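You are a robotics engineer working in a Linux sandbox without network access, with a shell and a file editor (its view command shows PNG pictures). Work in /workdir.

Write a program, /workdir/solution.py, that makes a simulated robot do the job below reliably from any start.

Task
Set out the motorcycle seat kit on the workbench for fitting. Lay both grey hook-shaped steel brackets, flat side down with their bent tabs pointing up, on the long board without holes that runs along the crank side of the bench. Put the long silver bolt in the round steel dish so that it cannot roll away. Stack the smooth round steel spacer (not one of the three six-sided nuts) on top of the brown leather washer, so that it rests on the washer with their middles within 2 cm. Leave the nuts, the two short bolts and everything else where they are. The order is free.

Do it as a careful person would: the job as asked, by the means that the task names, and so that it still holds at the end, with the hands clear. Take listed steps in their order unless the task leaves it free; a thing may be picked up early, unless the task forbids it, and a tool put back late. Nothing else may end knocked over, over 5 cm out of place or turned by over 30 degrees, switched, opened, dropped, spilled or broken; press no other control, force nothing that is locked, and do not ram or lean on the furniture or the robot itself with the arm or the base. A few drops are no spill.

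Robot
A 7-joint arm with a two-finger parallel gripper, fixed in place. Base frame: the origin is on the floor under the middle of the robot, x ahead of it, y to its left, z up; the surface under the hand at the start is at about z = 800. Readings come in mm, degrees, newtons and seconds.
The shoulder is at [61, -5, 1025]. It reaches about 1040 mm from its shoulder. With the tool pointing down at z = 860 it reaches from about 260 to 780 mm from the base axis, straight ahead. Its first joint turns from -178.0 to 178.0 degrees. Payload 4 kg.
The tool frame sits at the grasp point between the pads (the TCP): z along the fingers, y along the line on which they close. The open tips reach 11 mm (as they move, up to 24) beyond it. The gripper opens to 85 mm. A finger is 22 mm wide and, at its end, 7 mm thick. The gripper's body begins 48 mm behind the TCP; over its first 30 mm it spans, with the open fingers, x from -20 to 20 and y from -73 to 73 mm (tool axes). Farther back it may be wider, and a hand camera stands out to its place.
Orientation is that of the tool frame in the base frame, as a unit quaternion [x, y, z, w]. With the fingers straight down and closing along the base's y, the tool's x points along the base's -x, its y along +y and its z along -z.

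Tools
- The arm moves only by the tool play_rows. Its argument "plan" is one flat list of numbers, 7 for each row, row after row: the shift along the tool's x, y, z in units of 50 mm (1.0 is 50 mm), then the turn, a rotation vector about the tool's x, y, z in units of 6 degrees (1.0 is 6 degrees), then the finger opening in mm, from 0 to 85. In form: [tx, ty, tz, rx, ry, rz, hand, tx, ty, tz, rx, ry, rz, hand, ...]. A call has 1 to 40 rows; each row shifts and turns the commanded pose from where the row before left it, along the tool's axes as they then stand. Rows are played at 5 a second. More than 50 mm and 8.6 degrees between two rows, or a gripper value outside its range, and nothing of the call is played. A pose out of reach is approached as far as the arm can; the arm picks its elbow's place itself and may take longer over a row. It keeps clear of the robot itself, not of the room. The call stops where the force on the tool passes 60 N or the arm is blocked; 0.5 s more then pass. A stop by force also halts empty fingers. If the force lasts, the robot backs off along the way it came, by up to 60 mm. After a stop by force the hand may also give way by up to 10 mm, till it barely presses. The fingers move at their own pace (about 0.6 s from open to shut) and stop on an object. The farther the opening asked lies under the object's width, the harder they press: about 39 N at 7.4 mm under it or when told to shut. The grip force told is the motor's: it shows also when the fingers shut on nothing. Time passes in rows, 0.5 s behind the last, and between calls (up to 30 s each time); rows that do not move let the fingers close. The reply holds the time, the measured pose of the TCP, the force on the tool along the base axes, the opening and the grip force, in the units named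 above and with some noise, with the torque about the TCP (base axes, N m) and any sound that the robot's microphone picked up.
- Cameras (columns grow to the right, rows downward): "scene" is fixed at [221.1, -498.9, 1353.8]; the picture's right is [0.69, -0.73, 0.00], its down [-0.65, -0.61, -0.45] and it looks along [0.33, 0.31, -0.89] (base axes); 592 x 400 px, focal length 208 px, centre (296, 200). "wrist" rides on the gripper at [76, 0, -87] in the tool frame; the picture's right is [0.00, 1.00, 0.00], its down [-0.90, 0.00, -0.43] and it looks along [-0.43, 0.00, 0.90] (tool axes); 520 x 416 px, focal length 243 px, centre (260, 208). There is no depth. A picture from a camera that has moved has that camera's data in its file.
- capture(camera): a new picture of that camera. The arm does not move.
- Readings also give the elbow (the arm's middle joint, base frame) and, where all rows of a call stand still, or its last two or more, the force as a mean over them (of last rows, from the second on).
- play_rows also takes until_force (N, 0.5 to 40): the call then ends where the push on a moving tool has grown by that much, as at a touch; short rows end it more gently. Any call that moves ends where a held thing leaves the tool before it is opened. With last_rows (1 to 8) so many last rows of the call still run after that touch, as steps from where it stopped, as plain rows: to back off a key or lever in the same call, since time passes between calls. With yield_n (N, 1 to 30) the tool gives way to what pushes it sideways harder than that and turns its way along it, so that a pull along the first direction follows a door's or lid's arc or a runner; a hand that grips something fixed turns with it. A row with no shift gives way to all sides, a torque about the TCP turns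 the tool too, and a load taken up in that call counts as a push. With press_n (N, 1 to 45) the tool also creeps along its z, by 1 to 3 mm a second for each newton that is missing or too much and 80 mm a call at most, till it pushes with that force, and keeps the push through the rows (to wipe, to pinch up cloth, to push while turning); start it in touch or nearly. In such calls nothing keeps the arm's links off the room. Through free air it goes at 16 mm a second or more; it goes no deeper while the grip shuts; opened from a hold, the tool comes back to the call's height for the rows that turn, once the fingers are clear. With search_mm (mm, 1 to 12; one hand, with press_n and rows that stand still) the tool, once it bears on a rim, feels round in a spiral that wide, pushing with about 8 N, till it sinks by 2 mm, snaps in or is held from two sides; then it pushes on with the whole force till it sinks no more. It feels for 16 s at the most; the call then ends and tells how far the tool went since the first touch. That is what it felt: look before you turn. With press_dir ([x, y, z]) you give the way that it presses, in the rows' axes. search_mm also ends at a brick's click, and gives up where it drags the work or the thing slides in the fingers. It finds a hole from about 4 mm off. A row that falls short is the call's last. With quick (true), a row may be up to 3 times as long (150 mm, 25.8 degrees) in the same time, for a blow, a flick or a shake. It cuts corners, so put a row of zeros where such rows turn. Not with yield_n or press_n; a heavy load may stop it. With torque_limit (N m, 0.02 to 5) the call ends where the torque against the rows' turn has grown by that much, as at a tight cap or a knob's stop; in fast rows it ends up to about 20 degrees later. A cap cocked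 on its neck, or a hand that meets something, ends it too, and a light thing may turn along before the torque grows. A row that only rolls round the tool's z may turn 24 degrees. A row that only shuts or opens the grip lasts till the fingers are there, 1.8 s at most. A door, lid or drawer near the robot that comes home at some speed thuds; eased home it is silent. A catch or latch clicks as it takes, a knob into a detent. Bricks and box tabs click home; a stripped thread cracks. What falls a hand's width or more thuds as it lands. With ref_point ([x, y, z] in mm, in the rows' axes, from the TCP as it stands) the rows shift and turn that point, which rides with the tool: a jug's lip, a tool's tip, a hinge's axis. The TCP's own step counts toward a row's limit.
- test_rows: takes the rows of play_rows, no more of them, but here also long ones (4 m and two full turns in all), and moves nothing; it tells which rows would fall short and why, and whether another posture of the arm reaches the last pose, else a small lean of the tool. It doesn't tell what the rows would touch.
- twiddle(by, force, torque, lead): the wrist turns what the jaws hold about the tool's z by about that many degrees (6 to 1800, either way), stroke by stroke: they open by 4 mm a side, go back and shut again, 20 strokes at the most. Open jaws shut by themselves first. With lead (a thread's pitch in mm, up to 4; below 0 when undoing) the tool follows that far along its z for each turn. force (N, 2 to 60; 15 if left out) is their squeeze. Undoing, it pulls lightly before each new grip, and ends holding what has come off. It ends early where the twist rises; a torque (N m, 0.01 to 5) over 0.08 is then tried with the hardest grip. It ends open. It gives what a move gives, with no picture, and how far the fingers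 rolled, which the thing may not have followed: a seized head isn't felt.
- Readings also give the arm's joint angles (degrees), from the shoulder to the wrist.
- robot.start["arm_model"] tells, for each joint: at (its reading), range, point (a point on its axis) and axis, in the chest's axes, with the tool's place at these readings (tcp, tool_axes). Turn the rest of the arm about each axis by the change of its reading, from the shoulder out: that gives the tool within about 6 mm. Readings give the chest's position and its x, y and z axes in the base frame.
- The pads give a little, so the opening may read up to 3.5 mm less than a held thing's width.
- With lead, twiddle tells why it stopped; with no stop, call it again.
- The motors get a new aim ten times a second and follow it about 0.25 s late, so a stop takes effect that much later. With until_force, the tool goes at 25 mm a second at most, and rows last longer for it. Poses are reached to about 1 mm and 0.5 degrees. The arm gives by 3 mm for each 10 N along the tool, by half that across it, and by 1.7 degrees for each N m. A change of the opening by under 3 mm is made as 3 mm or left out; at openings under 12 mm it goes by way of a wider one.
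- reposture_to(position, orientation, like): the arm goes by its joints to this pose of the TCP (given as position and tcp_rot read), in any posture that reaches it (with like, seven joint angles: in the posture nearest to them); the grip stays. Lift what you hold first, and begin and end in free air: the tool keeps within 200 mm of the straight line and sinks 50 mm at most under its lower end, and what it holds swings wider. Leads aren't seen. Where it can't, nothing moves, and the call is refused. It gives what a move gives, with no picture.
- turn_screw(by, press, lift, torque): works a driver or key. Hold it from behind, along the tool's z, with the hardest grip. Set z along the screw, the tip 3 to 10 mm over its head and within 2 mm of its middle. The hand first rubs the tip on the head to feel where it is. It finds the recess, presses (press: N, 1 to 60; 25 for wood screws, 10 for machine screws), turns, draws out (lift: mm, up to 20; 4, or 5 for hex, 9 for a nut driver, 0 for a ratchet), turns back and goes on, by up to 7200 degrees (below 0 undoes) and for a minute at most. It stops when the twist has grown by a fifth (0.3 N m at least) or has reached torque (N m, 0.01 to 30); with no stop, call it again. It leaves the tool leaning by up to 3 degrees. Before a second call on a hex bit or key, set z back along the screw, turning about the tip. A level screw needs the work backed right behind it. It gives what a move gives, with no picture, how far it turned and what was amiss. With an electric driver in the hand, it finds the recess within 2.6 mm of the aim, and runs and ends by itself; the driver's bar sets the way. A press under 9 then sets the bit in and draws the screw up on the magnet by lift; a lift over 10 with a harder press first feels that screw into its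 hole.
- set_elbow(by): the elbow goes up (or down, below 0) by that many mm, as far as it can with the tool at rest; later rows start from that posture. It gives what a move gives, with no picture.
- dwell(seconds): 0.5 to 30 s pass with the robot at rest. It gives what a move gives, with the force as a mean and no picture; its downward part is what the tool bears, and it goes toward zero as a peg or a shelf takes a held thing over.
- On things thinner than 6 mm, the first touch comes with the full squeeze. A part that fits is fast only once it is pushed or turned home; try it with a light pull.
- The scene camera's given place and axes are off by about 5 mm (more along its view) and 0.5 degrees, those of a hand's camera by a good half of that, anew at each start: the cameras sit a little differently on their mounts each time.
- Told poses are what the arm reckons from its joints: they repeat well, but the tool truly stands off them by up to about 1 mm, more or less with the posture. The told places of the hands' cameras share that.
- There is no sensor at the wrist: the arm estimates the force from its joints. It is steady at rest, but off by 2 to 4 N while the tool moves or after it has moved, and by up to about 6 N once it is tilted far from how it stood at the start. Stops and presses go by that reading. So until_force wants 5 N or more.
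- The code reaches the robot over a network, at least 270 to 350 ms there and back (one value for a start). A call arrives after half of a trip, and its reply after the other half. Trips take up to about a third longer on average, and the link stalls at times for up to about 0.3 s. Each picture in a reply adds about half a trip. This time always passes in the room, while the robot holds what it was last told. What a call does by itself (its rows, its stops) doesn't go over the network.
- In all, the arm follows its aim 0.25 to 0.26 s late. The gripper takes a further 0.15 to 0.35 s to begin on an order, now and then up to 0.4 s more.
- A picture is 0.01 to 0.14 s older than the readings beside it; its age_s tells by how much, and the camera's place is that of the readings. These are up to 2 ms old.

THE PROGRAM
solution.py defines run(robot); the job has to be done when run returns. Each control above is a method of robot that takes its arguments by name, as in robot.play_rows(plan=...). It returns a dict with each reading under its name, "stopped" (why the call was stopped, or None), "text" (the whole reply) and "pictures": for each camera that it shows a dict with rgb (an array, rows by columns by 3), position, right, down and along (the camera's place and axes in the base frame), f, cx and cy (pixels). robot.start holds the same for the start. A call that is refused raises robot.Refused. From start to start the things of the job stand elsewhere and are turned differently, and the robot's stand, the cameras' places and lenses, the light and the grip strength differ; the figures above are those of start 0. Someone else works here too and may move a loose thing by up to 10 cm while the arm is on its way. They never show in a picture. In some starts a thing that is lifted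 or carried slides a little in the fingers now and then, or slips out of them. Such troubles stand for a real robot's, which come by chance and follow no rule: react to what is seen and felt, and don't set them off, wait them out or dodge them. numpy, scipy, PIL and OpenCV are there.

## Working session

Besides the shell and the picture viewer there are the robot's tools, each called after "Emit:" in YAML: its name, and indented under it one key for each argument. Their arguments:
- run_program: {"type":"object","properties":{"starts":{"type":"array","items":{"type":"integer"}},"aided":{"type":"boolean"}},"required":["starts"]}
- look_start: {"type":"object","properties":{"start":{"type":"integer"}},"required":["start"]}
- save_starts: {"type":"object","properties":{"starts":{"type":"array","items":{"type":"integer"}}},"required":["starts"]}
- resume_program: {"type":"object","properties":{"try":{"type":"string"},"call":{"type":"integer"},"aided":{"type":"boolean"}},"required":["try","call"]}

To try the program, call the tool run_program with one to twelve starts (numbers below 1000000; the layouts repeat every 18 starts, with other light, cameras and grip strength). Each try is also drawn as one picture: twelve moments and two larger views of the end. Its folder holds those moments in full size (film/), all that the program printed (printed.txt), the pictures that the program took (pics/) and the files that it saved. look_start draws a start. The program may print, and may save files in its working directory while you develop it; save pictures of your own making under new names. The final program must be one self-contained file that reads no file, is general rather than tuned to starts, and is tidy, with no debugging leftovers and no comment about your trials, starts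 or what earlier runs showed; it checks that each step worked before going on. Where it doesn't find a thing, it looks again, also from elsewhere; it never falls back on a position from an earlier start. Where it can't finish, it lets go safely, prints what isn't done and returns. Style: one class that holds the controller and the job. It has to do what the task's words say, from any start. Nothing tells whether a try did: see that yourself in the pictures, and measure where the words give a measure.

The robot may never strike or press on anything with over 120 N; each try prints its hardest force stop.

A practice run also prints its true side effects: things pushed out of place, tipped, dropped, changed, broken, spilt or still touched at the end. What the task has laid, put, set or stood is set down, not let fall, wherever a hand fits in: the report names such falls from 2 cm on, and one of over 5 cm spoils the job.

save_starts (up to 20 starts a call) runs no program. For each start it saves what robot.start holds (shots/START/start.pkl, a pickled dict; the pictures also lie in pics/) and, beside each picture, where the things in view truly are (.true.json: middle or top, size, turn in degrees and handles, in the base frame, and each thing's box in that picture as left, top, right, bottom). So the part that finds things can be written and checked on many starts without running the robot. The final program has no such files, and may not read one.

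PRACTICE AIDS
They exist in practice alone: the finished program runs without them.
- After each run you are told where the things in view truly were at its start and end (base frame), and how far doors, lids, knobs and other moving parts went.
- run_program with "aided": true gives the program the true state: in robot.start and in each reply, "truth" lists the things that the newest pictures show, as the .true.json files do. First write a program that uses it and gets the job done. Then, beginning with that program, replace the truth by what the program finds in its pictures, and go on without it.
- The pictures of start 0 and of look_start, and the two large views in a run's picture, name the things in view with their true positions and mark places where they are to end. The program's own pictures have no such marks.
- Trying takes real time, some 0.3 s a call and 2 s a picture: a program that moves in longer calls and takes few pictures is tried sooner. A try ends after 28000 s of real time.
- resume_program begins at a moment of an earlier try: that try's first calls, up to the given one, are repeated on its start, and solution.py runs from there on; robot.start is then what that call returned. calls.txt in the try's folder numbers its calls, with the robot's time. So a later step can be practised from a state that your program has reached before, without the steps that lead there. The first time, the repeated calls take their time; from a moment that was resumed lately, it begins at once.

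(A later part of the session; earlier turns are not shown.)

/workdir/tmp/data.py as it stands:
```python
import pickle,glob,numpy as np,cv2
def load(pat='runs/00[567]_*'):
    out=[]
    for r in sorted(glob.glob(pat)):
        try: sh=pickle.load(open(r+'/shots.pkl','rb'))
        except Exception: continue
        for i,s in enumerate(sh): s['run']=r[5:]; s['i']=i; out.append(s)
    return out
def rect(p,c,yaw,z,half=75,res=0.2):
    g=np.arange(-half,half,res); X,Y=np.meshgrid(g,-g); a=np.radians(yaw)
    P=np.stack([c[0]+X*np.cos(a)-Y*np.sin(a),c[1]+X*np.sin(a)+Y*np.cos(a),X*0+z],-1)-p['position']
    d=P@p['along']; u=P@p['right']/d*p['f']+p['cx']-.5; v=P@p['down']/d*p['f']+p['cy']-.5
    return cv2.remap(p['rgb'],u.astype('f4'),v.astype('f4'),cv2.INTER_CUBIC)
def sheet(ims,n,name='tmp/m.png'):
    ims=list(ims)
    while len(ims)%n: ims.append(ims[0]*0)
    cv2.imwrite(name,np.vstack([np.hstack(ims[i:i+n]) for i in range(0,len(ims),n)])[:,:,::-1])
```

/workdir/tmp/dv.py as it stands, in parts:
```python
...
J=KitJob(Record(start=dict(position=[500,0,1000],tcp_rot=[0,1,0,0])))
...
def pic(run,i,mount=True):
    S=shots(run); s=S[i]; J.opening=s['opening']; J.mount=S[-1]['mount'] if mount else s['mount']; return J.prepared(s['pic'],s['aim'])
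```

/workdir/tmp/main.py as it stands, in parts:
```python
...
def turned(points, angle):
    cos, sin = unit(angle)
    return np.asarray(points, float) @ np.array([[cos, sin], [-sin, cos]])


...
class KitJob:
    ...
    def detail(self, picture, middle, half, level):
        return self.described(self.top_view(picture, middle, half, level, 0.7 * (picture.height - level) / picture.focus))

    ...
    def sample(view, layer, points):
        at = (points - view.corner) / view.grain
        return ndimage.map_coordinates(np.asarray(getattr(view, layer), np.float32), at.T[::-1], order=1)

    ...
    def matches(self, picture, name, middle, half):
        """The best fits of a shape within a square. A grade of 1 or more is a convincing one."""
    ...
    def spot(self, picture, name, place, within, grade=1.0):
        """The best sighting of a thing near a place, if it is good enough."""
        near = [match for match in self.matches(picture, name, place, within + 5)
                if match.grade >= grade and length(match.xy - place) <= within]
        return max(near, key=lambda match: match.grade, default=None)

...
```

```bash
cd /workdir; sed -n 330,920p tmp/main.py
```

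```text
                picture = self.capture()
                seen = self.spot(picture, seat, goal, 12, 0.7) or self.spot(picture, seat, goal, 140, 0.8)
                if not seen:
                    continue
                shift, goal = seen.xy - goal, seen.xy
                self.things[seat] = seen
                if length(shift) > 12:
                    continue
                landing[:2] += shift
            if not self.carry(landing):
                break
            if self.set_down(landing):
                self.forget(name, goal)
                return True
            if seat == "board":
                break
        if not self.is_holding():
            self.forget(name, self.pose[:2].copy())
            self.let_go()
        else:
            self.put_back()
            if seat != "board":
                self.forget(seat)
        return False

    def put_back(self):
        self.carry(self.held.grip)
        self.feel_down(np.r_[self.pose[:2], self.held.grip[2] + 1, self.pose[3:]], 20)
        self.let_go()

    def set_down(self, landing):
        """Lowers the part and lets go if it got there. A light washer would squirt away if pressed on."""
        if SEAT[self.held.name] == "washer":
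            height = self.feel_down(raised(landing, 0.6), 20)
        else:
            height = self.feel_down(landing, 20, beyond=10)
        if not (self.is_holding() and abs(height) < 8):
            return False
        self.let_go()
        return True

    def let_go(self):
        self.held = None
        self.release(self.state["width"] + 13)

    def release(self, gape):
        self.set_fingers(gape)
        clear = BENCH_Z + HOVER + 25
        self.move(raised(self.pose, max(clear - self.pose[2], 0)), step=20)
        self.set_fingers(OPEN)

    def is_holding(self):
        return self.state["width"] > SHAPES[self.held.name].width - 4.5

    def carry(self, pose):
        """Takes the held part to a place over this pose: low, but over whatever stands along the way."""
        shape = SHAPES[self.held.name]
        body = np.array(shape.body)
        reach = (length(body[:, :2]) + body[:, 2]).max() + length(self.held.grip[:2] - self.held.xy) + 20
        path = self.route(np.r_[pose[:2], self.pose[2], pose[3:]], 28)
        room = np.full(len(path), CARRY)
        for x, y, radius, height in self.obstacles():
            beyond = np.maximum(length(path[:, :2] - [x, y]) - radius - reach, 0)
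            room = np.maximum(room, height + 10 - 0.6 * beyond)
        if SEAT[self.held.name] == "dish":
            room[:] = room.max()
        path[:, 2] = self.held.grip[2] + room
        for leg in (self.route(np.r_[self.pose[:2], path[0, 2], self.pose[3:]], 8), path):
            if not (self.follow(leg) or (not self.state["stopped"] and self.move(self.pose))):
                return False
        return self.is_holding()

    def feel_down(self, pose, start, beyond=0):
        """Goes down to a pose, or beyond it, but stops at a touch. Gives the height over the pose at the end."""
        self.move(raised(pose, start), step=20)
        for force in (6, 11):
            heights = np.r_[np.arange(50, 14, -4), np.arange(13.5, -beyond, -1.5), -beyond]
            path = [raised(pose, height) for height in heights if height < self.pose[2] - pose[2]]
            if not path or self.follow(path, until_force=force) or self.pose[2] - pose[2] < 2:
                break
        return self.pose[2] - pose[2]

    # ---- Planning ----

    def plan_grip(self, name, goal, floor):
        """The hand pose and finger opening that take the part best and let it be set down at the goal."""
        shape, thing = SHAPES[name], self.things[name]
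        obstacles = self.obstacles(name, "washer" if floor else name)
        view = self.detail(thing.picture, thing.xy, 100, 5)
        options = []
        for site, flip, lean, side in product(shape.grips, (0, 180), range(0, 46, 5), shape.sides):
            height, way, cost = site[2:]
            axes = tool_axes(thing.yaw + way + flip, lean, side)
            tip = axes @ [-5.5 * min(lean / 20, 1), 0, self.tip_reach(shape.width)]
            lowest = abs(axes[2]) @ [11, shape.width / 2 + 7, self.tip_reach(shape.width)]
            pose = np.r_[thing.xy + turned(site[:2], thing.yaw) - tip[:2], BENCH_Z + height + lowest,
                         thing.yaw + way + flip, lean, side]
            if not self.can_reach(pose):
                continue
            cost += lean + 3 * abs(side) + 0.03 * abs(wrap(pose[3] - azimuth(pose)))
            for gape, tightness in ((shape.width + 15, 0), (shape.width + 9, 15)):
                clearance, crowding = self.crowding(pose, gape, obstacles, view)
                if clearance > -3:
                    options.append((cost + tightness + crowding, pose, gape))
        best, least = (None, None), np.inf
        for cost, pose, gape in sorted(options, key=lambda option: option[0]):
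            if cost >= least - 5:
                break
            cost += self.plan_landing(name, pose, thing.xy, goal)[1]
            if cost < least:
                best, least = (pose, gape), cost
        return best

    def plan_landing(self, name, grip, xy, goal):
        """The pose that sets down at the goal what `grip` took at xy, as level as it lay, and its cost."""
        seat = SEAT[name]
        obstacles = self.obstacles(name, "washer" if seat == "washer" else name)
        view = None
        best, least = None, np.inf
        for heading in azimuth(goal) + np.arange(-120, 121, 15):
            pose = np.r_[goal + turned(grip[:2] - xy, heading - grip[3]), grip[2] + SEAT_HEIGHT[seat], heading,
                         grip[4:]]
            if not self.can_reach(pose):
                continue
            if view is None and seat == "washer":
                view = self.detail(self.things[seat].picture, goal, 50, 5)
            cost = (0.02 * abs(wrap(heading - grip[3])) + 0.03 * abs(wrap(heading - azimuth(goal)))
                    + self.crowding(pose, SHAPES[name].width + 13, obstacles, view)[1])
            if cost < least:
                best, least = pose, cost
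        return best, least

    def crowding(self, pose, gape, obstacles, view):
        """The hand's distance from known things, and a cost for that and for fingertips off the bare bench."""
        points = self.hand_points(pose, gape)
        beside = length(points[:, None, :2] - obstacles[:, :2]) - obstacles[:, 2]
        above = points[:, 2:] - BENCH_Z - obstacles[:, 3]
        clearance = np.maximum(beside, above).min(initial=np.inf)
        cost = 10 * max(0, 6 - clearance)
        if view is not None:
            patches = (points[:6, None, :2] + circles(3, count=6)).reshape(-1, 2)
            cost += 60 * self.sample(view, "clutter", patches).mean()
        return clearance, cost

    def obstacles(self, *but):
        cylinders = list(self.bumps)
        for name, thing in self.things.items():
            if name not in but:
                cylinders += [(*(thing.xy + turned(part[:2], thing.yaw)), *part[2:]) for part in SHAPES[name].body]
        return np.reshape(cylinders, (-1, 4))

    def hand_points(self, pose, gape):
        """Points on the outside of the hand, those of the fingertips first."""
        sections = [(0, 11, gape / 2 + 4), (0, 11, gape / 2 + 7), (14, 11, gape / 2 + 9), (26, 11, gape / 2 + 11),
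                    (37, 11, gape / 2 + 14), (45, 16, gape / 2 + 30), (70, 20, 73), (70, 20, 25), (110, 40, 25)]
        points = [(x * depth, y * span, self.tip_reach(gape) - back)
                  for back, depth, span in sections for x in (0, -1, 1) for y in (-1, 1)]
        return pose[:3] + np.array(points) @ tool_axes(*pose[3:]).T

    @staticmethod
    def tip_reach(opening):
        """How far beyond the TCP the fingertips reach as their linkage swings."""
        return 11 + 0.94 * (np.sqrt(57.15 ** 2 - (opening / 2 - 4.9) ** 2) - 43.04)

    @staticmethod
    def stretch(pose):
        return length(pose[:3] - WRIST_TO_TCP * tool_axes(*pose[3:])[:, 2] - SHOULDER)

    def can_reach(self, pose):
        return (abs(wrap(pose[3] - azimuth(pose))) <= 140 and length(pose[:2] - SHOULDER[:2]) > 220
                and self.stretch(pose) > STRETCH[0] and self.stretch(raised(pose, 50)) < STRETCH[1])

    # ---- Searching ----

    def locate(self, name):
        """Makes sure that a thing's place is known: looks closely at likely spots, and further afield."""
        if name in self.things:
            return True
        first, hint = self.lost.get(name, (0, self.kit_middle()))
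        height = CLOSE + SHAPES[name].level
        leads = [Record(xy=hint, grade=1, sure=False)] if name in self.lost else []
        visited, scanned, bar = [], first, 0.7
        visits = lambda lead: sum(length(lead.xy - place) < 25 for place in visited)
        promise = lambda lead: (visits(lead) < 3) * (
            lead.grade - 0.25 * visits(lead) - max(length(lead.xy - hint) - 200, 0) / 600)
        for _ in range(LOOKS):
            bench = self.bench_map(90) & (length(self.cells - SHOULDER[:2]) < 980)
            for picture in self.pictures[scanned:]:
                leads += [lead for lead in self.sightings(picture, name) if bench[self.cell_of(lead.xy)]]
            scanned = len(self.pictures)
            sure = [lead for lead in leads if lead.sure]
            if sure:
                self.things[name] = max(sure, key=lambda lead: lead.grade)
                return True
            lead = max(leads, key=promise, default=None)
            if lead and promise(lead) >= bar:
                count = visits(lead)
                self.look(lead.xy + 35 * min(count, 1) * unit(140 * count), height, (0, 50, -50)[count])
                visited.append(lead.xy)
                leads = [other for other in leads if length(other.xy - lead.xy) >= 25]
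            elif any(self.explore(level, hint, self.pictures[first:]) for level in (SCAN, CLOSE)) or bar > 0.3:
                bar = max(0.85 * bar, 0.25)
            else:
                break
        self.forget(name, hint)
        return False

    def forget(self, name, hint=None):
        """Drops what is known of a thing; the next search for it begins at the hint, or where it was."""
        thing = self.things.pop(name, None)
        if hint is None:
            hint = thing.xy if thing else self.lost[name][1]
        self.lost[name] = (len(self.pictures), hint)

    def kit_middle(self):
        return np.mean([thing.xy for thing in self.things.values()] or [self.home], 0)

    def explore(self, height, hint, pictures):
        """Looks at a part of the bench near the hint that these pictures don't yet show from this height."""
        radius = length(self.cells - SHOULDER[:2])
        unseen = (self.bench_map(30) | (self.wood_map() == 0)) & (radius > 230) & (radius < 950)
        stands = self.bench_map(0) & (radius > 280) & (radius < 880)
        for picture in pictures:
            if picture.height < height + 60:
                near = length(self.cells - picture.aim)
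                unseen &= ~(ndimage.binary_erosion(picture.shown, iterations=2) & (near < 0.8 * height))
                stands &= near > 0.4 * height
        gain = ndimage.gaussian_filter(unseen.astype(float), 0.25 * height / CELL) * stands
        worth = np.where(gain > 0.3, gain * np.exp(-length(self.cells - hint) / height), 0)
        if not worth.any():
            return False
        self.look(self.cells.reshape(-1, 2)[worth.argmax()], height)
        return True

    def wood_map(self):
        """For each cell: above 0 for bare wood, below 0 for anything else, 0 where no picture shows it."""
        return np.sign(sum(picture.wood for picture in self.pictures))

    def bench_map(self, margin):
        """The cells of the bench top, with its holes and what lies on it, and those within a margin of it."""
        disc = lambda size: cv2.getStructuringElement(cv2.MORPH_ELLIPSE, (size, size))
        bench = cv2.morphologyEx((self.wood_map() > 0).astype(np.uint8), cv2.MORPH_OPEN, disc(9))
        bench = (cv2.morphologyEx(bench, cv2.MORPH_CLOSE, disc(19)) > 0) | (length(self.cells - self.home) < 60)
        return CELL * ndimage.distance_transform_edt(~bench) <= margin

    def find_board(self):
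        """The plain board is the one strip of unbroken wood of its width with none on either side of it."""
        if self.board is not None:
            return True
        wood = self.wood_map().astype(np.float32)
        across = abs(np.arange(-19, 20)) * CELL - BOARD_WIDTH / 2
        inside, flanks = across < -10, (across > 10) & (across < 55)
        profile = inside / inside.sum() - flanks / flanks.sum()
        middle = (len(wood) / 2, len(wood) / 2)
        best = (0, 0, None)
        for angle in np.arange(0, 180, 1.5):
            upright = cv2.warpAffine(wood, cv2.getRotationMatrix2D(middle, angle, 1), wood.shape)
            score = cv2.sepFilter2D(upright, -1, np.full(45, 1 / 45), profile)
            row, column = np.unravel_index(score.argmax(), score.shape)
            if score[row, column] > best[0]:
                best = (score[row, column], angle, turned(self.cells[row, column], angle))
        score, angle, point = best
        if score > 1.3:
            strip = abs((self.cells - point) @ unit(angle + 90)) <= BOARD_WIDTH / 2
            bare = ndimage.median_filter(wood, 5) > 0
            self.board = CELL * (ndimage.distance_transform_edt(strip & bare) - 0.5)
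        return self.board is not None

    @staticmethod
    def cell_of(xy):
        return tuple(np.round(np.clip(xy[::-1] + MAP_HALF, 0, 2 * MAP_HALF - CELL) / CELL).astype(int))

    # ---- Seeing ----

    def look(self, aim, height, roll=0):
        """Takes a picture from straight over a point, or from as near to that as the arm reaches."""
        way, radius = azimuth(aim), length(aim - SHOULDER[:2])
        upright = 10 if height < 250 else 20
        for lean, turn, back in ((upright, roll, 0), (20, roll / 2, 0), (25, 0, 0), (25, 0, 0.15), (25, 0, 0.3),
                                 (30, 0, 0.4), (35, 0, 0.6), (35, 0, 0.8)):
            eye = np.r_[SHOULDER[:2] + max(radius - back * height, 310) * unit(way), BENCH_Z + height]
            pose = np.r_[eye - tool_axes(way + turn, lean, 0) @ CAMERA, way + turn, lean, 0]
            if self.stretch(pose) < STRETCH[1]:
                break
        self.travel(pose)
        return self.capture(aim)

    def capture(self, aim=None):
        """A new wrist picture. One that is aimed at a point also serves the map and later searches."""
        picture = self.prepared(self.robot.capture(camera="wrist")["pictures"]["wrist"], aim)
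        if aim is not None:
            self.pictures.append(picture)
        return picture

    def prepared(self, shot, aim):
        mask = np.zeros(shot["rgb"].shape[:2], np.uint8)
        mask[2:-2, 2:-2] = 1
        cv2.fillPoly(mask, [np.array(FINGER_OPEN if self.opening == OPEN else FINGER_SHUT)], 0)
< truncated lines 299-300 >
...ion"], float),
            axes=np.array([shot["right"], shot["down"], shot["along"]], float).T, focus=shot["f"],
            centre=np.array([shot["cx"], shot["cy"]]) - 0.5, height=shot["position"][2] - BENCH_Z, aim=aim,
            matches={})
        view = self.top_view(picture, np.zeros(2), MAP_HALF, 0, CELL)
        red, green, blue = view.rgb.transpose(2, 0, 1)
        warmth = red - blue
        is_wood = (warmth > 0.45 * (view.rgb.mean(-1) + 8)) & (abs(green - blue - 0.6 * warmth) < 0.3 * warmth)
        picture.shown, picture.wood = view.shown, np.where(is_wood, 1.01, -1) * view.shown
        return picture

    @staticmethod
    def camera(picture, mount):
        """Where the camera truly stood, and its axes."""
        return (picture.eye + picture.axes @ mount[:3],
                picture.axes @ Rotation.from_rotvec(mount[3:], degrees=True).as_matrix())

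    def top_view(self, picture, middle, half, level, grain):
        """Redraws a square of a level plane as seen from straight above, at `grain` mm a pixel."""
        eye, axes = self.camera(picture, self.mount)
        steps, drop = np.arange(-half, half, grain), eye[2] - BENCH_Z - level
        x, y = np.meshgrid(steps + middle[0] - eye[0], steps + middle[1] - eye[1])
        rays = np.stack([x, y, np.full_like(x, -drop)], -1) @ axes
        pixels = (rays[..., :2] / np.maximum(rays[..., 2:], 1) * picture.focus + picture.centre).astype(np.float32)
        coarseness = grain * picture.focus / drop
        rgb = cv2.GaussianBlur(picture.rgb, (0, 0), 0.4 * coarseness) if coarseness > 1.3 else picture.rgb
        return Record(
            rgb=cv2.remap(rgb, pixels, None, cv2.INTER_LINEAR, borderMode=cv2.BORDER_REPLICATE),
            shown=(cv2.remap(picture.mask, pixels, None, cv2.INTER_NEAREST) > 0) & (np.hypot(x, y) < 1.2 * drop),
            corner=middle - half, grain=grain, blur=max(1, 1 / coarseness), nadir=eye[:2], drop=drop)

    @staticmethod
    def described(view):
        """Adds layers that change little with the light: edge direction as a doubled angle, and colours."""
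        smooth = lambda layer, sigma: cv2.GaussianBlur(layer, (0, 0), sigma * view.blur)
        red, green, blue = smooth(view.rgb, 0.56).transpose(2, 0, 1)
        grey = (red + green + blue) / 3 + 8
        yellow, ruddy, view.light = (red - blue) / grey, (red - 2 * green + blue) / grey, np.log(grey)
        down, right = np.gradient([smooth(layer, 0.4) * view.blur for layer in (view.light, yellow, 2.5 * ruddy)],
                                  axis=(1, 2))
        weight = view.shown / ((right ** 2 + down ** 2).sum(0) + 0.07 ** 2)
        view.cos, view.sin = (down ** 2 - right ** 2).sum(0) * weight, -2 * (right * down).sum(0) * weight
        view.steel = (np.clip(1.3 - np.maximum(yellow, -yellow / 3) / 0.4, 0, 1) - 0.5) * view.shown
        view.leather = 2.5 * np.clip(np.minimum(ruddy, yellow - 0.35), -0.2, 0.4) * view.shown
        view.hue = (green - blue) / np.maximum(red - blue, 5)
        view.clutter = np.clip(np.maximum(2 * view.steel, view.leather), 0, 1)
        return view

    def detail(self, picture, middle, half, level):
        return self.described(self.top_view(picture, middle, half, level, 0.7 * (picture.height - level) / picture.focus))

    @staticmethod
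    def sample(view, layer, points):
        at = (points - view.corner) / view.grain
        return ndimage.map_coordinates(np.asarray(getattr(view, layer), np.float32), at.T[::-1], order=1)

    @staticmethod
    def pattern(shape, yaw, outline):
        """(layer, points, weights) whose weighted sum over a view scores a shape with this outline."""
        doubled = unit(2 * bearing(outline[:, 1] - outline[:, 0])) / len(outline)
        terms = [("cos", outline.mean(1), doubled[:, 0]), ("sin", outline.mean(1), doubled[:, 1])]
        if shape.colour:
            for points, sign in ((shape.inner, 1), (shape.outer, -1)):
                terms.append((shape.colour, turned(points, yaw), np.full(len(points), sign / len(points))))
        return terms

    def score(self, view, shape, xy, yaw):
        """How well the shape fits here, with its raised parts drawn where the camera would see them."""
        spread = view.drop / (view.drop - shape.edges[..., 2:])
        outline = (turned(shape.edges[..., :2], yaw) + xy - view.nadir) * spread + view.nadir - xy
        return sum(self.sample(view, layer, xy + points) @ weights
                   for layer, points, weights in self.pattern(shape, yaw, outline))

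    def ring_score(self, view, shape, xy):
        """Tells smooth rings from nuts, screws and holes: two round edges with an even face between."""
        at = lambda layer, radius: self.sample(view, layer, xy + circles(radius))
        doubled = unit(2 * bearing(circles(1)) + 180)
        edge = min(np.mean(at("cos", radius) * doubled[:, 0] + at("sin", radius) * doubled[:, 1])
                   for radius in (shape.bore, shape.radius))
        face, beside = (shape.bore + shape.radius) / 2, shape.radius + 3
        light = at("light", face)
        uneven = (np.median(abs(at("light", shape.bore + 1.6) - at("light", shape.radius - 1.6)))
                  + np.mean(abs(light - np.roll(light, 2))))
        contrast = np.percentile(at(shape.colour, face) - at(shape.colour, beside), 25)
        if shape.colour == "steel":
            dark_bore = np.clip(np.median(light) - np.median(at("light", 2.2)), -1, 1)
            return edge - 1.5 * uneven + 0.4 * contrast + 0.3 * dark_bore
        too_dark = max(0, np.median(at("light", beside) - light) - 0.5)
        too_red = max(0, 0.27 - np.median(at("hue", face)))
        return edge - 1.5 * uneven + 2.5 * np.clip(contrast, -0.3, 0.3) - too_dark - 3 * too_red

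    def matches(self, picture, name, middle, half):
        """The best fits of a shape within a square. A grade of 1 or more is a convincing one."""
        shape = SHAPES[name]
        size, is_ring = length(shape.outer).max(), hasattr(shape, "bore")
        grain = max(shape.grain, 0.7 * picture.height / picture.focus)
        view = self.described(self.top_view(picture, middle, half + size, shape.level, grain))
        reach, scores = int(size / grain) + 3, []
        for yaw in shape.yaws:
            kernels = {}
            for layer, points, weights in self.pattern(shape, yaw, turned(shape.edges[..., :2], yaw)):
                kernel = kernels.setdefault(layer, np.zeros((2 * reach + 1, 2 * reach + 1), np.float32))
                np.add.at(kernel, tuple(np.round(points / grain).astype(int).T[::-1] + reach), weights)
            scores.append(sum(cv2.filter2D(getattr(view, layer).astype(np.float32), -1, kernel,
                                           borderType=cv2.BORDER_CONSTANT) for layer, kernel in kernels.items()))
        best = np.max(scores, 0)
        peaks = np.argwhere((best == ndimage.maximum_filter(best, reach)) & (best > 0.2))
        found = []
        for row, column in sorted(peaks, key=lambda peak: -best[tuple(peak)])[:12 if is_ring else 3]:
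            yaw = shape.yaws[np.argmax([score[row, column] for score in scores])]
            guess = np.r_[view.corner + grain * np.array([column, row]), yaw]
            fine = self.detail(picture, guess[:2], size + 25, shape.level)
            fit = minimize(lambda p: -self.score(fine, shape, p[:2], p[2]), guess, method="Nelder-Mead", options=dict(
                initial_simplex=guess + np.vstack([np.zeros(3), np.diag([1, 1, 2])]), xatol=0.1, fatol=0.002))
            xy, yaw = fit.x[:2], fit.x[2]
            shown = self.sample(fine, "shown", xy + turned(shape.outer, yaw)).mean()
            score = self.ring_score(fine, shape, xy) if is_ring else -fit.fun / max(shown, 0.7)
            found.append(Record(xy=xy, yaw=yaw, grade=score / shape.accept, shown=shown, picture=picture))
        return found

    def sightings(self, picture, name):
        """Where an aimed picture may show a thing. Only a good, whole, close view from above is a sure one."""
        for each in {name, TWIN.get(name, name)} - set(picture.matches):
            picture.matches[each] = self.matches(picture, each, picture.eye[:2], picture.height)
        close = picture.height < CLOSE + SHAPES[name].level + 25
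        found = []
        for match in picture.matches[name]:
            rivals = picture.matches.get(TWIN.get(name), [])
            if not any(rival.grade > match.grade and length(rival.xy - match.xy) < 40 for rival in rivals):
                match.sure = (close and match.grade >= 1 and match.shown > 0.8
                              and length(match.xy - picture.aim) < 0.4 * picture.height)
                found.append(match)
        return found

    def spot(self, picture, name, place, within, grade=1.0):
        """The best sighting of a thing near a place, if it is good enough."""
        near = [match for match in self.matches(picture, name, place, within + 5)
                if match.grade >= grade and length(match.xy - place) <= within]
        return max(near, key=lambda match: match.grade, default=None)

    def calibrate(self):
        """Finds how the camera sits on its mount, such that all pictures agree on the grain of the bench."""
        low = [picture for picture in self.pictures if picture.height < SCAN + 30][-16:]
        ties = [(a, b, *self.tie_points(a, b)) for a, b in combinations(low, 2) if length(a.eye - b.eye) < 300]

        def on_bench(picture, points, mount):
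            eye, axes = self.camera(picture, mount)
            rays = (np.c_[points, np.full(len(points), BENCH_Z)] - picture.eye) @ picture.axes @ axes.T
            return eye[:2] + rays[:, :2] * (BENCH_Z - eye[2]) / rays[:, 2:]

        def misfit(mount):
            gaps = [(on_bench(a, in_a, mount) - on_bench(b, in_b, mount)).ravel() for a, b, in_a, in_b in ties]
            return np.concatenate(gaps + [mount / [4, 4, 4, 0.4, 0.4, 0.4]])

        mount = np.zeros(6)
        for scale in (4, 0.7):
            mount = least_squares(misfit, mount, loss="cauchy", f_scale=scale).x
        if length(mount[:3]) < 15 and length(mount[3:]) < 2:
            self.mount = mount

    def tie_points(self, a, b):
        """Points of the wood that two pictures both show, placed as each of them tells."""
        middle = (a.eye + b.eye) / 2
        height = middle[2] - BENCH_Z
        views = [self.top_view(picture, middle[:2], height, 0, height / a.focus) for picture in (a, b)]
        textures, usable = [], True
        for view in views:
            light = np.log(view.rgb.mean(-1) + 8)
            relief = cv2.GaussianBlur(light, (0, 0), 1) - cv2.GaussianBlur(light, (0, 0), 5)
            textures.append((128 + 120 * np.tanh(5 * relief)).astype(np.uint8))
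            red, green, blue = cv2.GaussianBlur(view.rgb, (0, 0), 4).transpose(2, 0, 1)
            usable = usable & view.shown & (red - blue > 0.5 * green)
        usable = cv2.erode(usable.astype(np.uint8), np.ones((15, 15)))
        in_a = cv2.goodFeaturesToTrack(textures[0], 150, 0.03, 10, mask=usable, blockSize=7)
        if in_a is None:
            return np.zeros((0, 2)), np.zeros((0, 2))
        in_b, there, _ = cv2.calcOpticalFlowPyrLK(*textures, in_a, None, winSize=(21, 21), maxLevel=2)
        again, back, _ = cv2.calcOpticalFlowPyrLK(*textures[::-1], in_b, None, winSize=(21, 21), maxLevel=2)
        good = ((there & back) > 0) & (length(again - in_a) < 0.4)
        return [views[0].corner + views[0].grain * points[good] for points in (in_a, in_b)]

    # ---- Moving ----

    def measured_pose(self):
        heading, pitch, roll = Rotation.from_quat(self.state["tcp_rot"]).as_euler("ZYX", degrees=True)
        return np.r_[self.state["position"], heading, -pitch, wrap(roll - 180)]

    def straighten(self):
        """Rises and takes the posture with the elbow up and the camera on the far side of the hand."""
        self.move(raised(self.pose, max(BENCH_Z + 200 - self.pose[2], 0)))
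        way = azimuth(self.pose)
        radius = np.clip(length(self.pose[:2] - SHOULDER[:2]), 380, 520)
        for height in (360, 300, 250):
            pose = np.r_[SHOULDER[:2] + radius * unit(way), BENCH_Z + height, way, 20, 0]
            try:
                self.state = self.robot.reposture_to(
                    position=pose[:3].tolist(), like=[float(way), 20, 0, 60, 0, 70, 0],
                    orientation=Rotation.from_matrix(tool_axes(*pose[3:])).as_quat().tolist())
            except self.robot.Refused:
                continue
            self.pose = self.measured_pose() if self.state["stopped"] else pose
            return

    def travel(self, pose):
        """Moves the open hand through free air, by way of a fresh posture if it doesn't get there."""
        if self.move(pose, OPEN) or (not self.state["stopped"] and self.move(pose)):
            return True
        self.straighten()
        return self.move(pose) or (not self.state["stopped"] and self.move(pose))

    def set_fingers(self, opening):
        return self.move(self.pose, opening)

    def move(self, goal, opening=None, step=45, **guard):
        self.opening = self.opening if opening is None else opening
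        return self.follow(self.route(goal, step), **guard)

    def route(self, goal, step):
        """Poses that lead to the goal in a sweep round the shoulder, the wrist never rolling through its stop."""
        start, end = (np.r_[azimuth(pose), length(pose[:2] - SHOULDER[:2]), pose[2], wrap(pose[3] - azimuth(pose)),
                            pose[4:]] for pose in (self.pose, goal))
        change = end - start
        travel = length([np.radians(change[0]) * max(start[1], end[1]), change[1], change[2]])
        turn = length([change[0] + change[3], change[4], change[5]])
        count = int(np.ceil(max(travel / step, turn / 7.5, 1)))
        way, radius, z, roll, lean, side = np.linspace(start, end, count + 1)[1:].T
        return np.c_[SHOULDER[:2] + radius[:, None] * unit(way), z, way + roll, lean, side]

    def follow(self, path, **guard):
        """Plays a path of poses and tells whether the hand got to its end."""
        rows = []
        for before, after in zip([self.pose, *path], path):
            axes = tool_axes(*before[3:])
            turn = Rotation.from_matrix(axes.T @ tool_axes(*after[3:])).as_rotvec(degrees=True)
            rows.append(np.r_[(after[:3] - before[:3]) @ axes / 50, turn / 6, self.opening])
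        for first in range(0, len(rows), 40):
            self.state = self.robot.play_rows(plan=np.ravel(rows[first:first + 40]).tolist(), **guard)
            if self.state["stopped"]:
                break
        self.pose, measured = path[-1].copy(), self.measured_pose()
        stopped = self.state["stopped"]
        if not stopped:
            return length(measured[:3] - self.pose[:3]) < 4
        if guard and "measured" not in stopped:
            self.pose[2] = measured[2]
        else:
            self.pose = measured
        return False


def run(robot):
    KitJob(robot).run()
```

```bash
cd /workdir; cat tmp/t3.py; cat tmp/dv.py; cat tmp/ev2.py; cat tmp/ev3.py; cat tmp/tail.py; cat tmp/edit.py; ls runs
```

```text
import sys; sys.argv=sys.argv[:1]
import dv; from ev2 import *
def feats(JJ,p,m):
    v=JJ.detail(p,m.xy,90,5.5); at=lambda l,X,Y:JJ.sample(v,l,m.xy+turned(np.array([(x,y) for x in X for y in Y]),m.yaw)).mean()
    d=unit(2*m.yaw); e=lambda X,y:at('cos',X,(-y,y))*d[0]+at('sin',X,(-y,y))*d[1]
    X=np.arange(-38,39,3.); side=at('steel',X,(-9,9)); core=at('steel',X,(-1.5,1.5))
    B=[s*np.arange(54,63,2.) for s in(-1,1)]
    con=[(at('steel',b,(-2,0,2))-side)/max(core-side,.2) for b in B]; ce=[e(b,4.5) for b in B]
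    return [m.grade,max(con),np.mean(con),max(ce),np.mean(ce),(at('steel',X,(-5.5,5.5))-side)/max(core-side,.2),e(X,3.5),e(X,4.3),e(X,5.8)]
T=[];F=[]
for i,s in enumerate(S):
    if s['tag']=='long bolt' and s['truth']['long bolt']['foot_top_z'][0]<803:
        p=pic(s); m=J.spot(p,'long bolt',np.array(s['truth']['long bolt']['centre'][:2]),10,0); T.append(feats(J,p,m))
for run,idx in(('009_start22',(9,23,24,26)),('009_start21',(9,)),('009_start26',(10,))):
    for i in idx:
        p=dv.pic(run,i)
        for m in dv.J.matches(p,'long bolt',np.array([745.,535]),60):
            if m.grade>.85: print(run,i,m.xy.round(),np.round(feats(dv.J,p,m),2))
print(np.percentile(T,[0,50,100],axis=0).round(2))
import sys,pickle,glob; sys.path.insert(0,'/workdir/tmp')
from main import *
from data import sheet
cv2.setNumThreads(1)
J=KitJob(Record(start=dict(position=[500,0,1000],tcp_rot=[0,1,0,0])))
_c={}
def shots(run):
    if run not in _c: _c[run]=pickle.load(open('/workdir/runs/%s/dev.pkl'%run,'rb'))['shots']
    return _c[run]
def pic(run,i,mount=True):
    S=shots(run); s=S[i]; J.opening=s['opening']; J.mount=S[-1]['mount'] if mount else s['mount']; return J.prepared(s['pic'],s['aim'])
import sys,time,pickle; sys.path.insert(0,'/workdir/tmp')
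from data import load
from main import *
from multiprocessing import Pool
cv2.setNumThreads(1)
TN={'narrow bracket':'left seat bracket','wide bracket':'right seat bracket','long bolt':'long bolt','bolt in dish':'long bolt','dish':'steel parts dish','washer':'leather washer','spacer':'steel spacer','spacer on washer':'steel spacer'}
S=load(sys.argv[2] if len(sys.argv)>2 else 'runs/00[567]_*')
J=KitJob(Record(start=dict(position=[500,0,1000],tcp_rot=[0,1,0,0])))
def pic(s):
    J.opening=OPEN if s['width']>75 else 0
    return J.prepared(s['pic'],np.array(s['pic']['position'][:2]))
def cls(s):
    h=s['pic']['position'][2]-800; return 'high' if h>400 else 'mid' if h>250 else 'near'
def one(a):
    i,n=a; s=S[i]; tr=s['truth'].get(TN[n]); res=[]
    if tr is None: return []
    c=np.array(tr['centre'][:2]); p=pic(s); yaw=tr['yaw']+(-90 if 'bolt' in n else 0)
    v=J.top_view(p,c,100,SHAPES[n].level,2.); vis=J.sample(v,'shown',turned(SHAPES[n].outer,yaw)+c).mean() if any(q['name']==TN[n] for q in s['seen']) else 0
    plain=abs(tr['foot_top_z'][0]-800)<3.5; hit=False
    if n=='washer' and s['truth']['steel spacer']['foot_top_z'][0]>803: plain=False
    for m in J.sightings(p,n):
        ok=length(m.xy-c)<10 and (len(SHAPES[n].yaws)==1 or abs(wrap((m.yaw-yaw)*(2 if 'bolt' in n else 1)))<20); hit|=ok
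        if not plain and length(m.xy-c)<60: continue
        tw=[r.grade for r in p.matches.get(TWIN.get(n),[]) if length(r.xy-m.xy)<40]
        res.append(dict(i=i,cls=cls(s),ok=ok,g=m.grade,sure=m.sure,vis=vis,err=m.xy-c,dyaw=wrap(2*(m.yaw-yaw))/2,tw=max(tw,default=0),shown=m.shown,nad=length(m.xy-p.aim)/p.height))
    if not hit and vis>.9 and plain: res.append(dict(i=i,cls=cls(s),ok=True,g=0,sure=False,vis=vis,err=np.zeros(2),dyaw=0,tw=0,shown=vis,nad=length(c-p.aim)/p.height))
    return res
if __name__=='__main__':
  for n in sys.argv[1].split(','):
    idx=[i for i,s in enumerate(S) if not s['tag'].startswith(('held','over ','hover','start','dest')) and (s['tag'] in('overview','scan','final') or TN[n][-7:] in s['tag'] or n in('washer','spacer'))]
    t0=time.time()
    with Pool(2) as P: R=sum(P.map(one,[(i,n) for i in idx]),[])
    print(n,'%.2f s/pic'%((time.time()-t0)*2/len(idx)))
    for c in('high','mid','near','nadir'):
        sel=(lambda r:r['cls']=='near' and r['nad']<.4 and r['shown']>.9) if c=='nadir' else (lambda r:r['cls']==c)
        tp=[r for r in R if sel(r) and r['ok'] and r['vis']>.9 and r['nad']<.9]; fp=[r for r in R if sel(r) and not r['ok']]
        if not tp: continue
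        f=lambda r:'%.2f(%d)'%(r['g'],r['i']); tp.sort(key=lambda r:r['g']); fp.sort(key=lambda r:-r['g'])
        print(' ',c,len(tp),'true',*[f(r) for r in tp[:4]],'med',f(tp[len(tp)//2]),'false',*[f(r) for r in fp[:4]],'err',np.abs([r['err'] for r in tp]).max().round(1),np.percentile(np.abs([r['dyaw'] for r in tp]),[50,100]).round(1) if len(SHAPES[n].yaws)>1 else '','twin margin %.2f'%min(r['g']-r['tw'] for r in tp) if n in TWIN else '')
import sys; sys.argv=sys.argv[:1]; sys.path.insert(0,'/workdir/tmp')
from ev2 import *
RN={v:k for k,v in TN.items() if k not in('bolt in dish','spacer on washer')}
at=lambda s,n:np.array(s['truth'][n]['centre'][:2])
out={}
for i,s in enumerate(S):
    t=s['tag']; T=s['truth']
    def g(key,n,xy,w):
        p=pic(s); m=J.spot(p,n,xy,w,0); out.setdefault(key,[]).append((round(m.grade,2) if m else 0,i,round(m.shown,2) if m else 0)); return p,m
    if t.startswith('hover'): g(t,RN[t[6:]],at(s,t[6:]),12)
    if t.startswith('dest ') : g(t,RN[t[5:]],at(s,t[5:]),12)
    if t=='steel parts dish': g('empty dish','bolt in dish',at(s,t),30)
    if t=='long bolt' and T[t]['foot_top_z'][0]>806: g('bolt in dish','bolt in dish',at(s,'steel parts dish'),30)
    if t in('steel spacer','leather washer'):
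        w=at(s,'leather washer') if 'leather washer' in T else None
        key='stacked' if 'steel spacer' in T and T['steel spacer']['foot_top_z'][0]>803 else 'bare washer' if t=='leather washer' else 'bare spacer'
        if key=='bare spacer': w=at(s,t)
        p,m=g(key,'spacer on washer',w,10)
        if m:
            xy=m.xy+w-at(s,'steel spacer') if key=='stacked' else m.xy
            v=J.detail(p,xy,30,5); rim,beside=(J.sample(v,'leather',xy+circles(r)) for r in(10.5,16))
            out.setdefault(key+' rim',[]).append((round(np.percentile(rim,75)-np.median(beside),2),i,0))
for k,v in out.items(): print(k,len(v),*['%.2f(%d,%.1f)'%x for x in sorted(v)[:5]],'...',*['%.2f(%d)'%x[:2] for x in sorted(v)[-3:]])


# ---- DEV TAIL ----
import time as _t, pickle as _pk, traceback as _tb
_truth={}; _seen=[]; _depth=[0]; _shots=[]
def _f(x):
    if isinstance(x,np.ndarray): return str(np.round(x,1).tolist()) if x.size<9 else 'arr%s'%(x.shape,)
    if isinstance(x,Record):
        if hasattr(x,'grade'): return '<%s y%.0f g%.2f s%.2f>'%(_f(x.xy),x.yaw,x.grade,x.shown)
        return 'pic%d'%getattr(x,'n',-1)
    if isinstance(x,(float,np.floating)): return '%.1f'%x
    if isinstance(x,(list,tuple)): return '('+','.join(_f(i) for i in x[:3])+')'
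    return str(x)
def _log(*a): print(' '*_depth[0]+' '.join(map(str,a)),file=open('log.txt','a'))
def _wrap(name,enter=False,extra=None):
    fn=getattr(KitJob,name)
    def w(self,*a,**k):
        if name=='locate' and a[0] in self.things: return True
        if enter: _log('>',name,*map(_f,a),'t=%.0f'%self.state.get('time',0)); _depth[0]+=1
        try: r=fn(self,*a,**k)
        finally: _depth[0]-=enter
        if name!='follow' or not r: _log('<' if enter else '.',name,*map(_f,a if name!='follow' else [a[0][-1]]),'=',_f(r),extra(self,a,r) if extra else '')
        return r
    setattr(KitJob,name,w)
_prep=KitJob.prepared
def _prepared(self,shot,aim):
    p=_prep(self,shot,aim); p.n=len(_shots); _shots.append(dict(pic=shot,aim=aim,opening=self.opening,mount=self.mount.copy(),pose=self.pose.copy(),truth=dict(_truth),seen=list(_seen))); return p
KitJob.prepared=_prepared
for _n in('set_out','pick','deliver','is_in_place','put_back'): _wrap(_n,True)
_wrap('locate',True,lambda s,a,r:_f(s.things.get(a[0])))
for _n in('look','spot','plan_grip','feel_down','straighten','goal_for','find_board'): _wrap(_n)
_wrap('calibrate',False,lambda s,a,r:_f(s.mount))
_wrap('follow',False,lambda s,a,r:'%s w%.1f f%.0f %s'%((s.state['stopped'] or '')[:50],s.state['width'],s.state['grip_force'],'' if r or s.state['stopped'] else str(s.state['position'])+str(s.state['joint angles'])))
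class _Spy:
    def __init__(s,r): s._r=r
    def __getattr__(s,n): return getattr(s._r,n)
    def capture(s,**k):
        o=s._r.capture(**k); _seen[:]=o.get('truth') or []
        for t in _seen: _truth[t['name']]=t
        return o
def run(robot):
    j=KitJob(_Spy(robot)); t0=_t.process_time()
    try: j.run()
    except Exception: print(_tb.format_exc())
    finally:
        print('pics',len(_shots),'cpu %.0f'%(_t.process_time()-t0))
        _pk.dump(dict(shots=_shots,board=j.board,wood=j.wood_map()),open('dev.pkl','wb'))
p='/workdir/tmp/main.py'; s=open(p).read()
def rep(a,b):
    global s
    assert s.count(a)==1,(a,s.count(a)); s=s.replace(a,b)
def between(a,b,new):
    global s
    assert s.count(a)==1,(a,s.count(a)); i=s.index(a); j=s.index(b,i+1); s=s[:i]+new+s[j:]
def save(): open(p,'w').write(s)
002_start1
003_start2
003_start4
004_start2
004_start4
005_start0
005_start9
006_start1
006_start12
006_start13
006_start16
006_start17
006_start3
006_start6
006_start7
007_start10
007_start11
007_start13
007_start16
007_start17
007_start8
008_start5
008_start9
009_start18
009_start19
009_start20
009_start21
009_start22
009_start24
009_start25
009_start26
009_start28
009_start29
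009_start30
009_start31
```

```bash
cd /workdir; python3 tmp/t3.py; python3 tmp/ev3.py
```

```text
009_start22 9 [730. 513.] [1.28 1.   0.64 0.39 0.1  0.92 0.34 0.76 0.79]
009_start22 23 [730. 513.] [ 1.36  0.99  0.62  0.33 -0.    0.85  0.52  0.88  0.92]
009_start22 24 [730. 512.] [1.28 1.   0.61 0.38 0.09 0.91 0.35 0.74 0.76]
009_start22 26 [729. 510.] [1.28 1.   0.6  0.31 0.12 0.86 0.44 0.7  0.79]
009_start21 9 [730. 514.] [1.25 1.   0.63 0.34 0.13 0.95 0.44 0.72 0.71]
[[ 1.22 -0.22 -0.23 -0.01 -0.09  0.    0.79  0.75  0.29]
 [ 1.38  0.01  0.    0.08  0.03  0.07  0.87  0.84  0.44]
 [ 1.54  0.35  0.18  0.35  0.14  0.46  0.93  0.88  0.73]]
bare washer 16 0.00(10,0.0) 0.00(212,0.0) 0.00(288,0.0) 0.00(324,0.0) 0.00(516,1.0) ... 0.26(552) 0.27(151) 0.29(115)
bare spacer 31 1.49(383,1.0) 1.50(365,1.0) 1.55(11,1.0) 1.55(63,1.0) 1.56(45,1.0) ... 1.82(253) 1.83(325) 1.84(347)
bare spacer rim 31 0.10(325,0.0) 0.13(116,0.0) 0.14(347,0.0) 0.15(134,0.0) 0.16(28,0.0) ... 0.38(437) 0.40(152) 0.49(98)
empty dish 16 0.00(12,0.0) 0.00(174,0.0) 0.00(214,0.0) 0.00(290,0.0) 0.00(326,0.0) ... 0.82(366) 0.84(153) 0.84(438)
hover left seat bracket 17 0.00(440,0.0) 0.00(520,0.0) 0.00(556,0.0) 0.83(444,0.4) 0.85(480,0.4) ... 1.55(155) 1.60(48) 1.60(176)
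hover right seat bracket 20 0.74(561,0.2) 0.78(373,0.4) 0.86(449,0.4) 0.95(489,0.3) 1.32(297,0.7) ... 1.65(485) 1.65(525) 1.71(337)
hover long bolt 15 0.00(266,0.0) 0.00(378,0.0) 0.00(414,0.0) 0.00(454,0.0) 0.68(129,0.3) ... 1.50(190) 1.53(494) 1.60(23)
bolt in dish 15 1.17(133,1.0) 1.33(418,1.0) 1.36(97,1.0) 1.37(234,1.0) 1.37(458,1.0) ... 1.49(194) 1.50(270) 1.51(498)
hover steel spacer 15 0.00(64,0.0) 0.00(272,0.0) 0.00(348,0.0) 0.00(384,0.0) 0.00(572,0.0) ... 0.79(308) 1.12(420) 1.51(135)
stacked 15 1.49(276,1.0) 1.56(33,1.0) 1.57(352,1.0) 1.75(68,1.0) 1.75(388,1.0) ... 1.87(424) 1.88(200) 1.88(504)
stacked rim 15 0.33(68,0.0) 0.36(312,0.0) 0.38(240,0.0) 0.40(103,0.0) 0.41(200,0.0) ... 0.53(388) 0.57(576) 0.60(139)
bare washer rim 12 0.37(516,0.0) 0.40(44,0.0) 0.45(364,0.0) 0.47(476,0.0) 0.49(172,0.0) ... 0.57(436) 0.58(79) 0.62(552)
dest steel parts dish 13 1.10(496,0.6) 1.12(192,0.6) 1.41(304,0.6) 1.47(95,0.8) 1.52(131,0.7) ... 1.81(232) 1.82(532) 1.83(380)
dest leather washer 13 1.29(350,1.0) 1.41(238,1.0) 1.41(538,1.0) 1.45(386,1.0) 1.50(310,1.0) ... 1.57(422) 1.58(462) 1.61(274)
```

```bash
cd /workdir; cat > tmp/t3.py <<'E'
import sys; sys.argv=sys.argv[:1]
import dv; from ev2 import *
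def feats(JJ,p,m):
    v=JJ.detail(p,m.xy,90,5.5); at=lambda l,X,Y:JJ.sample(v,l,m.xy+turned(np.array([(x,y) for x in X for y in Y]),m.yaw)).mean()
    X=np.arange(-38,39,3.); side=at('steel',X,(-9,9)); core=at('steel',X,(-1.5,1.5))
    B=[s*np.arange(54,63,2.) for s in(-1,1)]
    con=[at('steel',b,(-2,0,2)) for b in B]
    return [m.grade,max(con),min(con),at('steel',X,(-5.5,5.5)),side,core]
T=[];F=[]
for i,s in enumerate(S):
    if s['tag']=='long bolt' and s['truth']['long bolt']['foot_top_z'][0]<803:
        p=pic(s); m=J.spot(p,'long bolt',np.array(s['truth']['long bolt']['centre'][:2]),10,0); T.append(feats(J,p,m))
for run,idx in(('009_start22',(9,23,24,26)),('009_start21',(9,)),('009_start26',(10,))):
    for i in idx:
        p=dv.pic(run,i)
        for m in dv.J.matches(p,'long bolt',np.array([745.,535]),60):
            if m.grade>.85: print(run,i,m.xy.round(),np.round(feats(dv.J,p,m),2))
print(np.round(T,2))
E
python3 tmp/t3.py; python3 tmp/sum.py 009 2>&1 | head -5; grep -n "locate long bolt" -A0 runs/009_start*/log.txt | grep "<" | head -40
```

```text
009_start22 9 [730. 513.] [ 1.28  0.5  -0.22  0.42 -0.5   0.5 ]
009_start22 23 [730. 513.] [ 1.36  0.49 -0.24  0.35 -0.5   0.5 ]
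009_start22 24 [730. 512.] [ 1.28  0.5  -0.28  0.41 -0.5   0.5 ]
009_start22 26 [729. 510.] [ 1.28  0.5  -0.3   0.36 -0.5   0.5 ]
009_start21 9 [730. 514.] [ 1.25  0.5  -0.25  0.45 -0.5   0.5 ]
[[ 1.44 -0.44 -0.46 -0.22 -0.47  0.5 ]
 [ 1.45 -0.5  -0.5  -0.23 -0.5   0.5 ]
 [ 1.51 -0.49 -0.5  -0.43 -0.5   0.5 ]
 [ 1.54 -0.49 -0.5  -0.44 -0.5   0.5 ]
 [ 1.37 -0.15 -0.5  -0.46 -0.5   0.5 ]
 [ 1.37 -0.2  -0.5  -0.46 -0.5   0.5 ]
 [ 1.48 -0.49 -0.5  -0.42 -0.5   0.5 ]
 [ 1.51 -0.5  -0.5  -0.41 -0.5   0.5 ]
 [ 1.42 -0.47 -0.5  -0.42 -0.47  0.5 ]
 [ 1.37 -0.31 -0.5  -0.49 -0.5   0.5 ]
 [ 1.38 -0.36 -0.5  -0.5  -0.5   0.5 ]
 [ 1.26 -0.27 -0.4   0.08 -0.27  0.5 ]
 [ 1.27 -0.35 -0.36  0.02 -0.31  0.5 ]
 [ 1.32 -0.27 -0.33 -0.06 -0.35  0.5 ]
 [ 1.32 -0.25 -0.38 -0.11 -0.35  0.5 ]
 [ 1.31 -0.25 -0.5  -0.38 -0.46  0.5 ]
 [ 1.36 -0.23 -0.5  -0.42 -0.5   0.5 ]
 [ 1.22 -0.45 -0.46  0.07 -0.28  0.5 ]
 [ 1.27 -0.39 -0.49  0.02 -0.32  0.5 ]
 [ 1.42 -0.5  -0.5  -0.45 -0.5   0.5 ]
 [ 1.43 -0.5  -0.5  -0.45 -0.5   0.5 ]
 [ 1.43 -0.5  -0.5  -0.48 -0.5   0.47]
 [ 1.42 -0.5  -0.5  -0.5  -0.5   0.47]
 [ 1.43 -0.44 -0.5  -0.41 -0.47  0.5 ]
 [ 1.46 -0.49 -0.5  -0.46 -0.49  0.5 ]
 [ 1.38 -0.31 -0.5  -0.5  -0.5   0.5 ]
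 [ 1.38 -0.36 -0.5  -0.5  -0.5   0.5 ]
 [ 1.26 -0.34 -0.4   0.08 -0.28  0.5 ]
 [ 1.27 -0.38 -0.41  0.04 -0.3   0.5 ]
 [ 1.35 -0.32 -0.39 -0.35 -0.42  0.49]
 [ 1.39 -0.43 -0.5  -0.39 -0.45  0.5 ]]
009_start18 pics 31 cpu 40 ming 1.38 spot 1.28 td  straighten 1 SLIP deliverfail SLIP deliverfail
009_start19 pics 71 cpu 55 ming 1.01 spot 0.78 td  straighten 1 SLIP pickfail:narrow nospot:wide pickfail:wide SLIP deliverfail nospot:bolt nospot:bolt notinplace:long short short pickfail:long short short pickfail:long short short pickfail:long short short pickfail:long short short pickfail:long nospot:bolt nospot:bolt notinplace:long short short pickfail:long short putback deliverfail nospot:bolt nospot:bolt notinplace:long SLIP deliverfail nospot:bolt nospot:bolt notinplace:long pickfail:long nospot:long pickfail:long nospot:long pickfail:long
009_start20 pics 32 cpu 31 ming 1.36 spot 0.97 td  straighten 1 short notinplace:spacer nospot:washer nospot:washer nospot:washer nospot:washer nospot:washer
009_start21 pics 111 cpu 93 ming 1.11 spot 1.01 td  straighten 2 SLIP deliverfail pickfail:long pickfail:long pickfail:long pickfail:long short pickfail:long pickfail:long nospot:spacer notinplace:spacer notfound:spacer nospot:bolt nospot:bolt notinplace:long nospot:long pickfail:long pickfail:long pickfail:long pickfail:long pickfail:long short pickfail:long nospot:spacer notinplace:spacer nospot:washer nospot:washer nospot:washer nospot:washer nospot:washer nospot:washer nospot:washer nospot:washer nospot:washer nospot:washer putback deliverfail notinplace:spacer short
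009_start22 pics 54 cpu 54 ming 1.17 spot 1.16 td  straighten 1 putback SLIP deliverfail pickfail:long pickfail:long pickfail:long pickfail:long pickfail:long short pickfail:long nospot:bolt nospot:bolt notinplace:long pickfail:long pickfail:long pickfail:long pickfail:long pickfail:long pickfail:long
runs/009_start18/log.txt:19:< locate long bolt = True <[584.5, -331.3] y10 g1.38 s1.00>
runs/009_start19/log.txt:17:< locate long bolt = True <[635.5, -482.7] y10 g1.43 s1.00>
runs/009_start19/log.txt:115: < locate long bolt = True <[477.1, -598.7] y133 g1.44 s1.00>
runs/009_start19/log.txt:126: < locate long bolt = True <[480.0, -601.9] y133 g1.40 s1.00>
runs/009_start19/log.txt:137: < locate long bolt = True <[480.8, -602.4] y133 g1.42 s1.00>
runs/009_start19/log.txt:148: < locate long bolt = True <[479.6, -601.3] y133 g1.44 s1.00>
runs/009_start19/log.txt:159: < locate long bolt = True <[480.1, -601.5] y133 g1.45 s1.00>
runs/009_start19/log.txt:213: < locate long bolt = True <[479.8, -601.3] y133 g1.48 s1.00>
runs/009_start19/log.txt:226: < locate long bolt = True <[477.7, -603.1] y134 g1.47 s1.00>
runs/009_start19/log.txt:256: < locate long bolt = True <[475.2, -603.7] y133 g1.44 s1.00>
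runs/009_start19/log.txt:291: < locate long bolt = True <[571.1, -201.1] y0 g1.09 s0.89>
runs/009_start19/log.txt:301: < locate long bolt = True <[625.4, -199.1] y0 g1.09 s0.89>
runs/009_start19/log.txt:310: < locate long bolt = True <[697.6, -256.1] y-0 g1.01 s0.91>
runs/009_start20/log.txt:17:< locate long bolt = True <[636.4, -486.9] y10 g1.36 s1.00>
runs/009_start21/log.txt:20:< locate long bolt = True <[729.0, 512.5] y175 g1.19 s1.00>
runs/009_start21/log.txt:98: < locate long bolt = True <[730.1, 513.2] y176 g1.20 s1.00>
runs/009_start21/log.txt:108: < locate long bolt = True <[729.1, 513.1] y176 g1.22 s1.00>
runs/009_start21/log.txt:118: < locate long bolt = True <[730.3, 513.3] y176 g1.20 s1.00>
runs/009_start21/log.txt:128: < locate long bolt = True <[730.5, 513.5] y176 g1.23 s1.00>
runs/009_start21/log.txt:139: < locate long bolt = True <[730.8, 512.9] y176 g1.20 s1.00>
runs/009_start21/log.txt:235: < locate long bolt = True <[748.3, 511.6] y176 g1.21 s0.87>
runs/009_start21/log.txt:243: < locate long bolt = True <[726.9, 513.6] y176 g1.26 s1.00>
runs/009_start21/log.txt:253: < locate long bolt = True <[730.6, 513.3] y176 g1.17 s1.00>
runs/009_start21/log.txt:263: < locate long bolt = True <[729.1, 513.8] y176 g1.23 s1.00>
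runs/009_start21/log.txt:273: < locate long bolt = True <[732.4, 513.9] y175 g1.17 s1.00>
runs/009_start21/log.txt:283: < locate long bolt = True <[729.0, 514.8] y175 g1.21 s1.00>
runs/009_start22/log.txt:20:< locate long bolt = True <[726.7, 508.7] y176 g1.20 s1.00>
runs/009_start22/log.txt:113: < locate long bolt = True <[730.1, 511.5] y176 g1.19 s1.00>
runs/009_start22/log.txt:123: < locate long bolt = True <[728.6, 510.7] y177 g1.21 s1.00>
runs/009_start22/log.txt:133: < locate long bolt = True <[727.9, 510.3] y177 g1.20 s1.00>
runs/009_start22/log.txt:143: < locate long bolt = True <[730.3, 510.0] y177 g1.17 s1.00>
runs/009_start22/log.txt:153: < locate long bolt = True <[728.3, 509.5] y177 g1.20 s1.00>
runs/009_start22/log.txt:207: < locate long bolt = True <[730.2, 507.0] y177 g1.17 s1.00>
runs/009_start22/log.txt:217: < locate long bolt = True <[728.3, 507.4] y-3 g1.20 s1.00>
runs/009_start22/log.txt:227: < locate long bolt = True <[727.3, 506.8] y178 g1.19 s1.00>
runs/009_start22/log.txt:237: < locate long bolt = True <[729.1, 506.2] y-2 g1.20 s1.00>
runs/009_start22/log.txt:247: < locate long bolt = True <[727.5, 505.1] y-1 g1.20 s1.00>
runs/009_start22/log.txt:257: < locate long bolt = True <[728.8, 504.1] y-1 g1.21 s1.00>
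runs/009_start24/log.txt:17:< locate long bolt = True <[249.2, -581.7] y146 g1.27 s1.00>
runs/009_start25/log.txt:18:< locate long bolt = True <[635.8, -480.8] y11 g1.27 s1.00>
```

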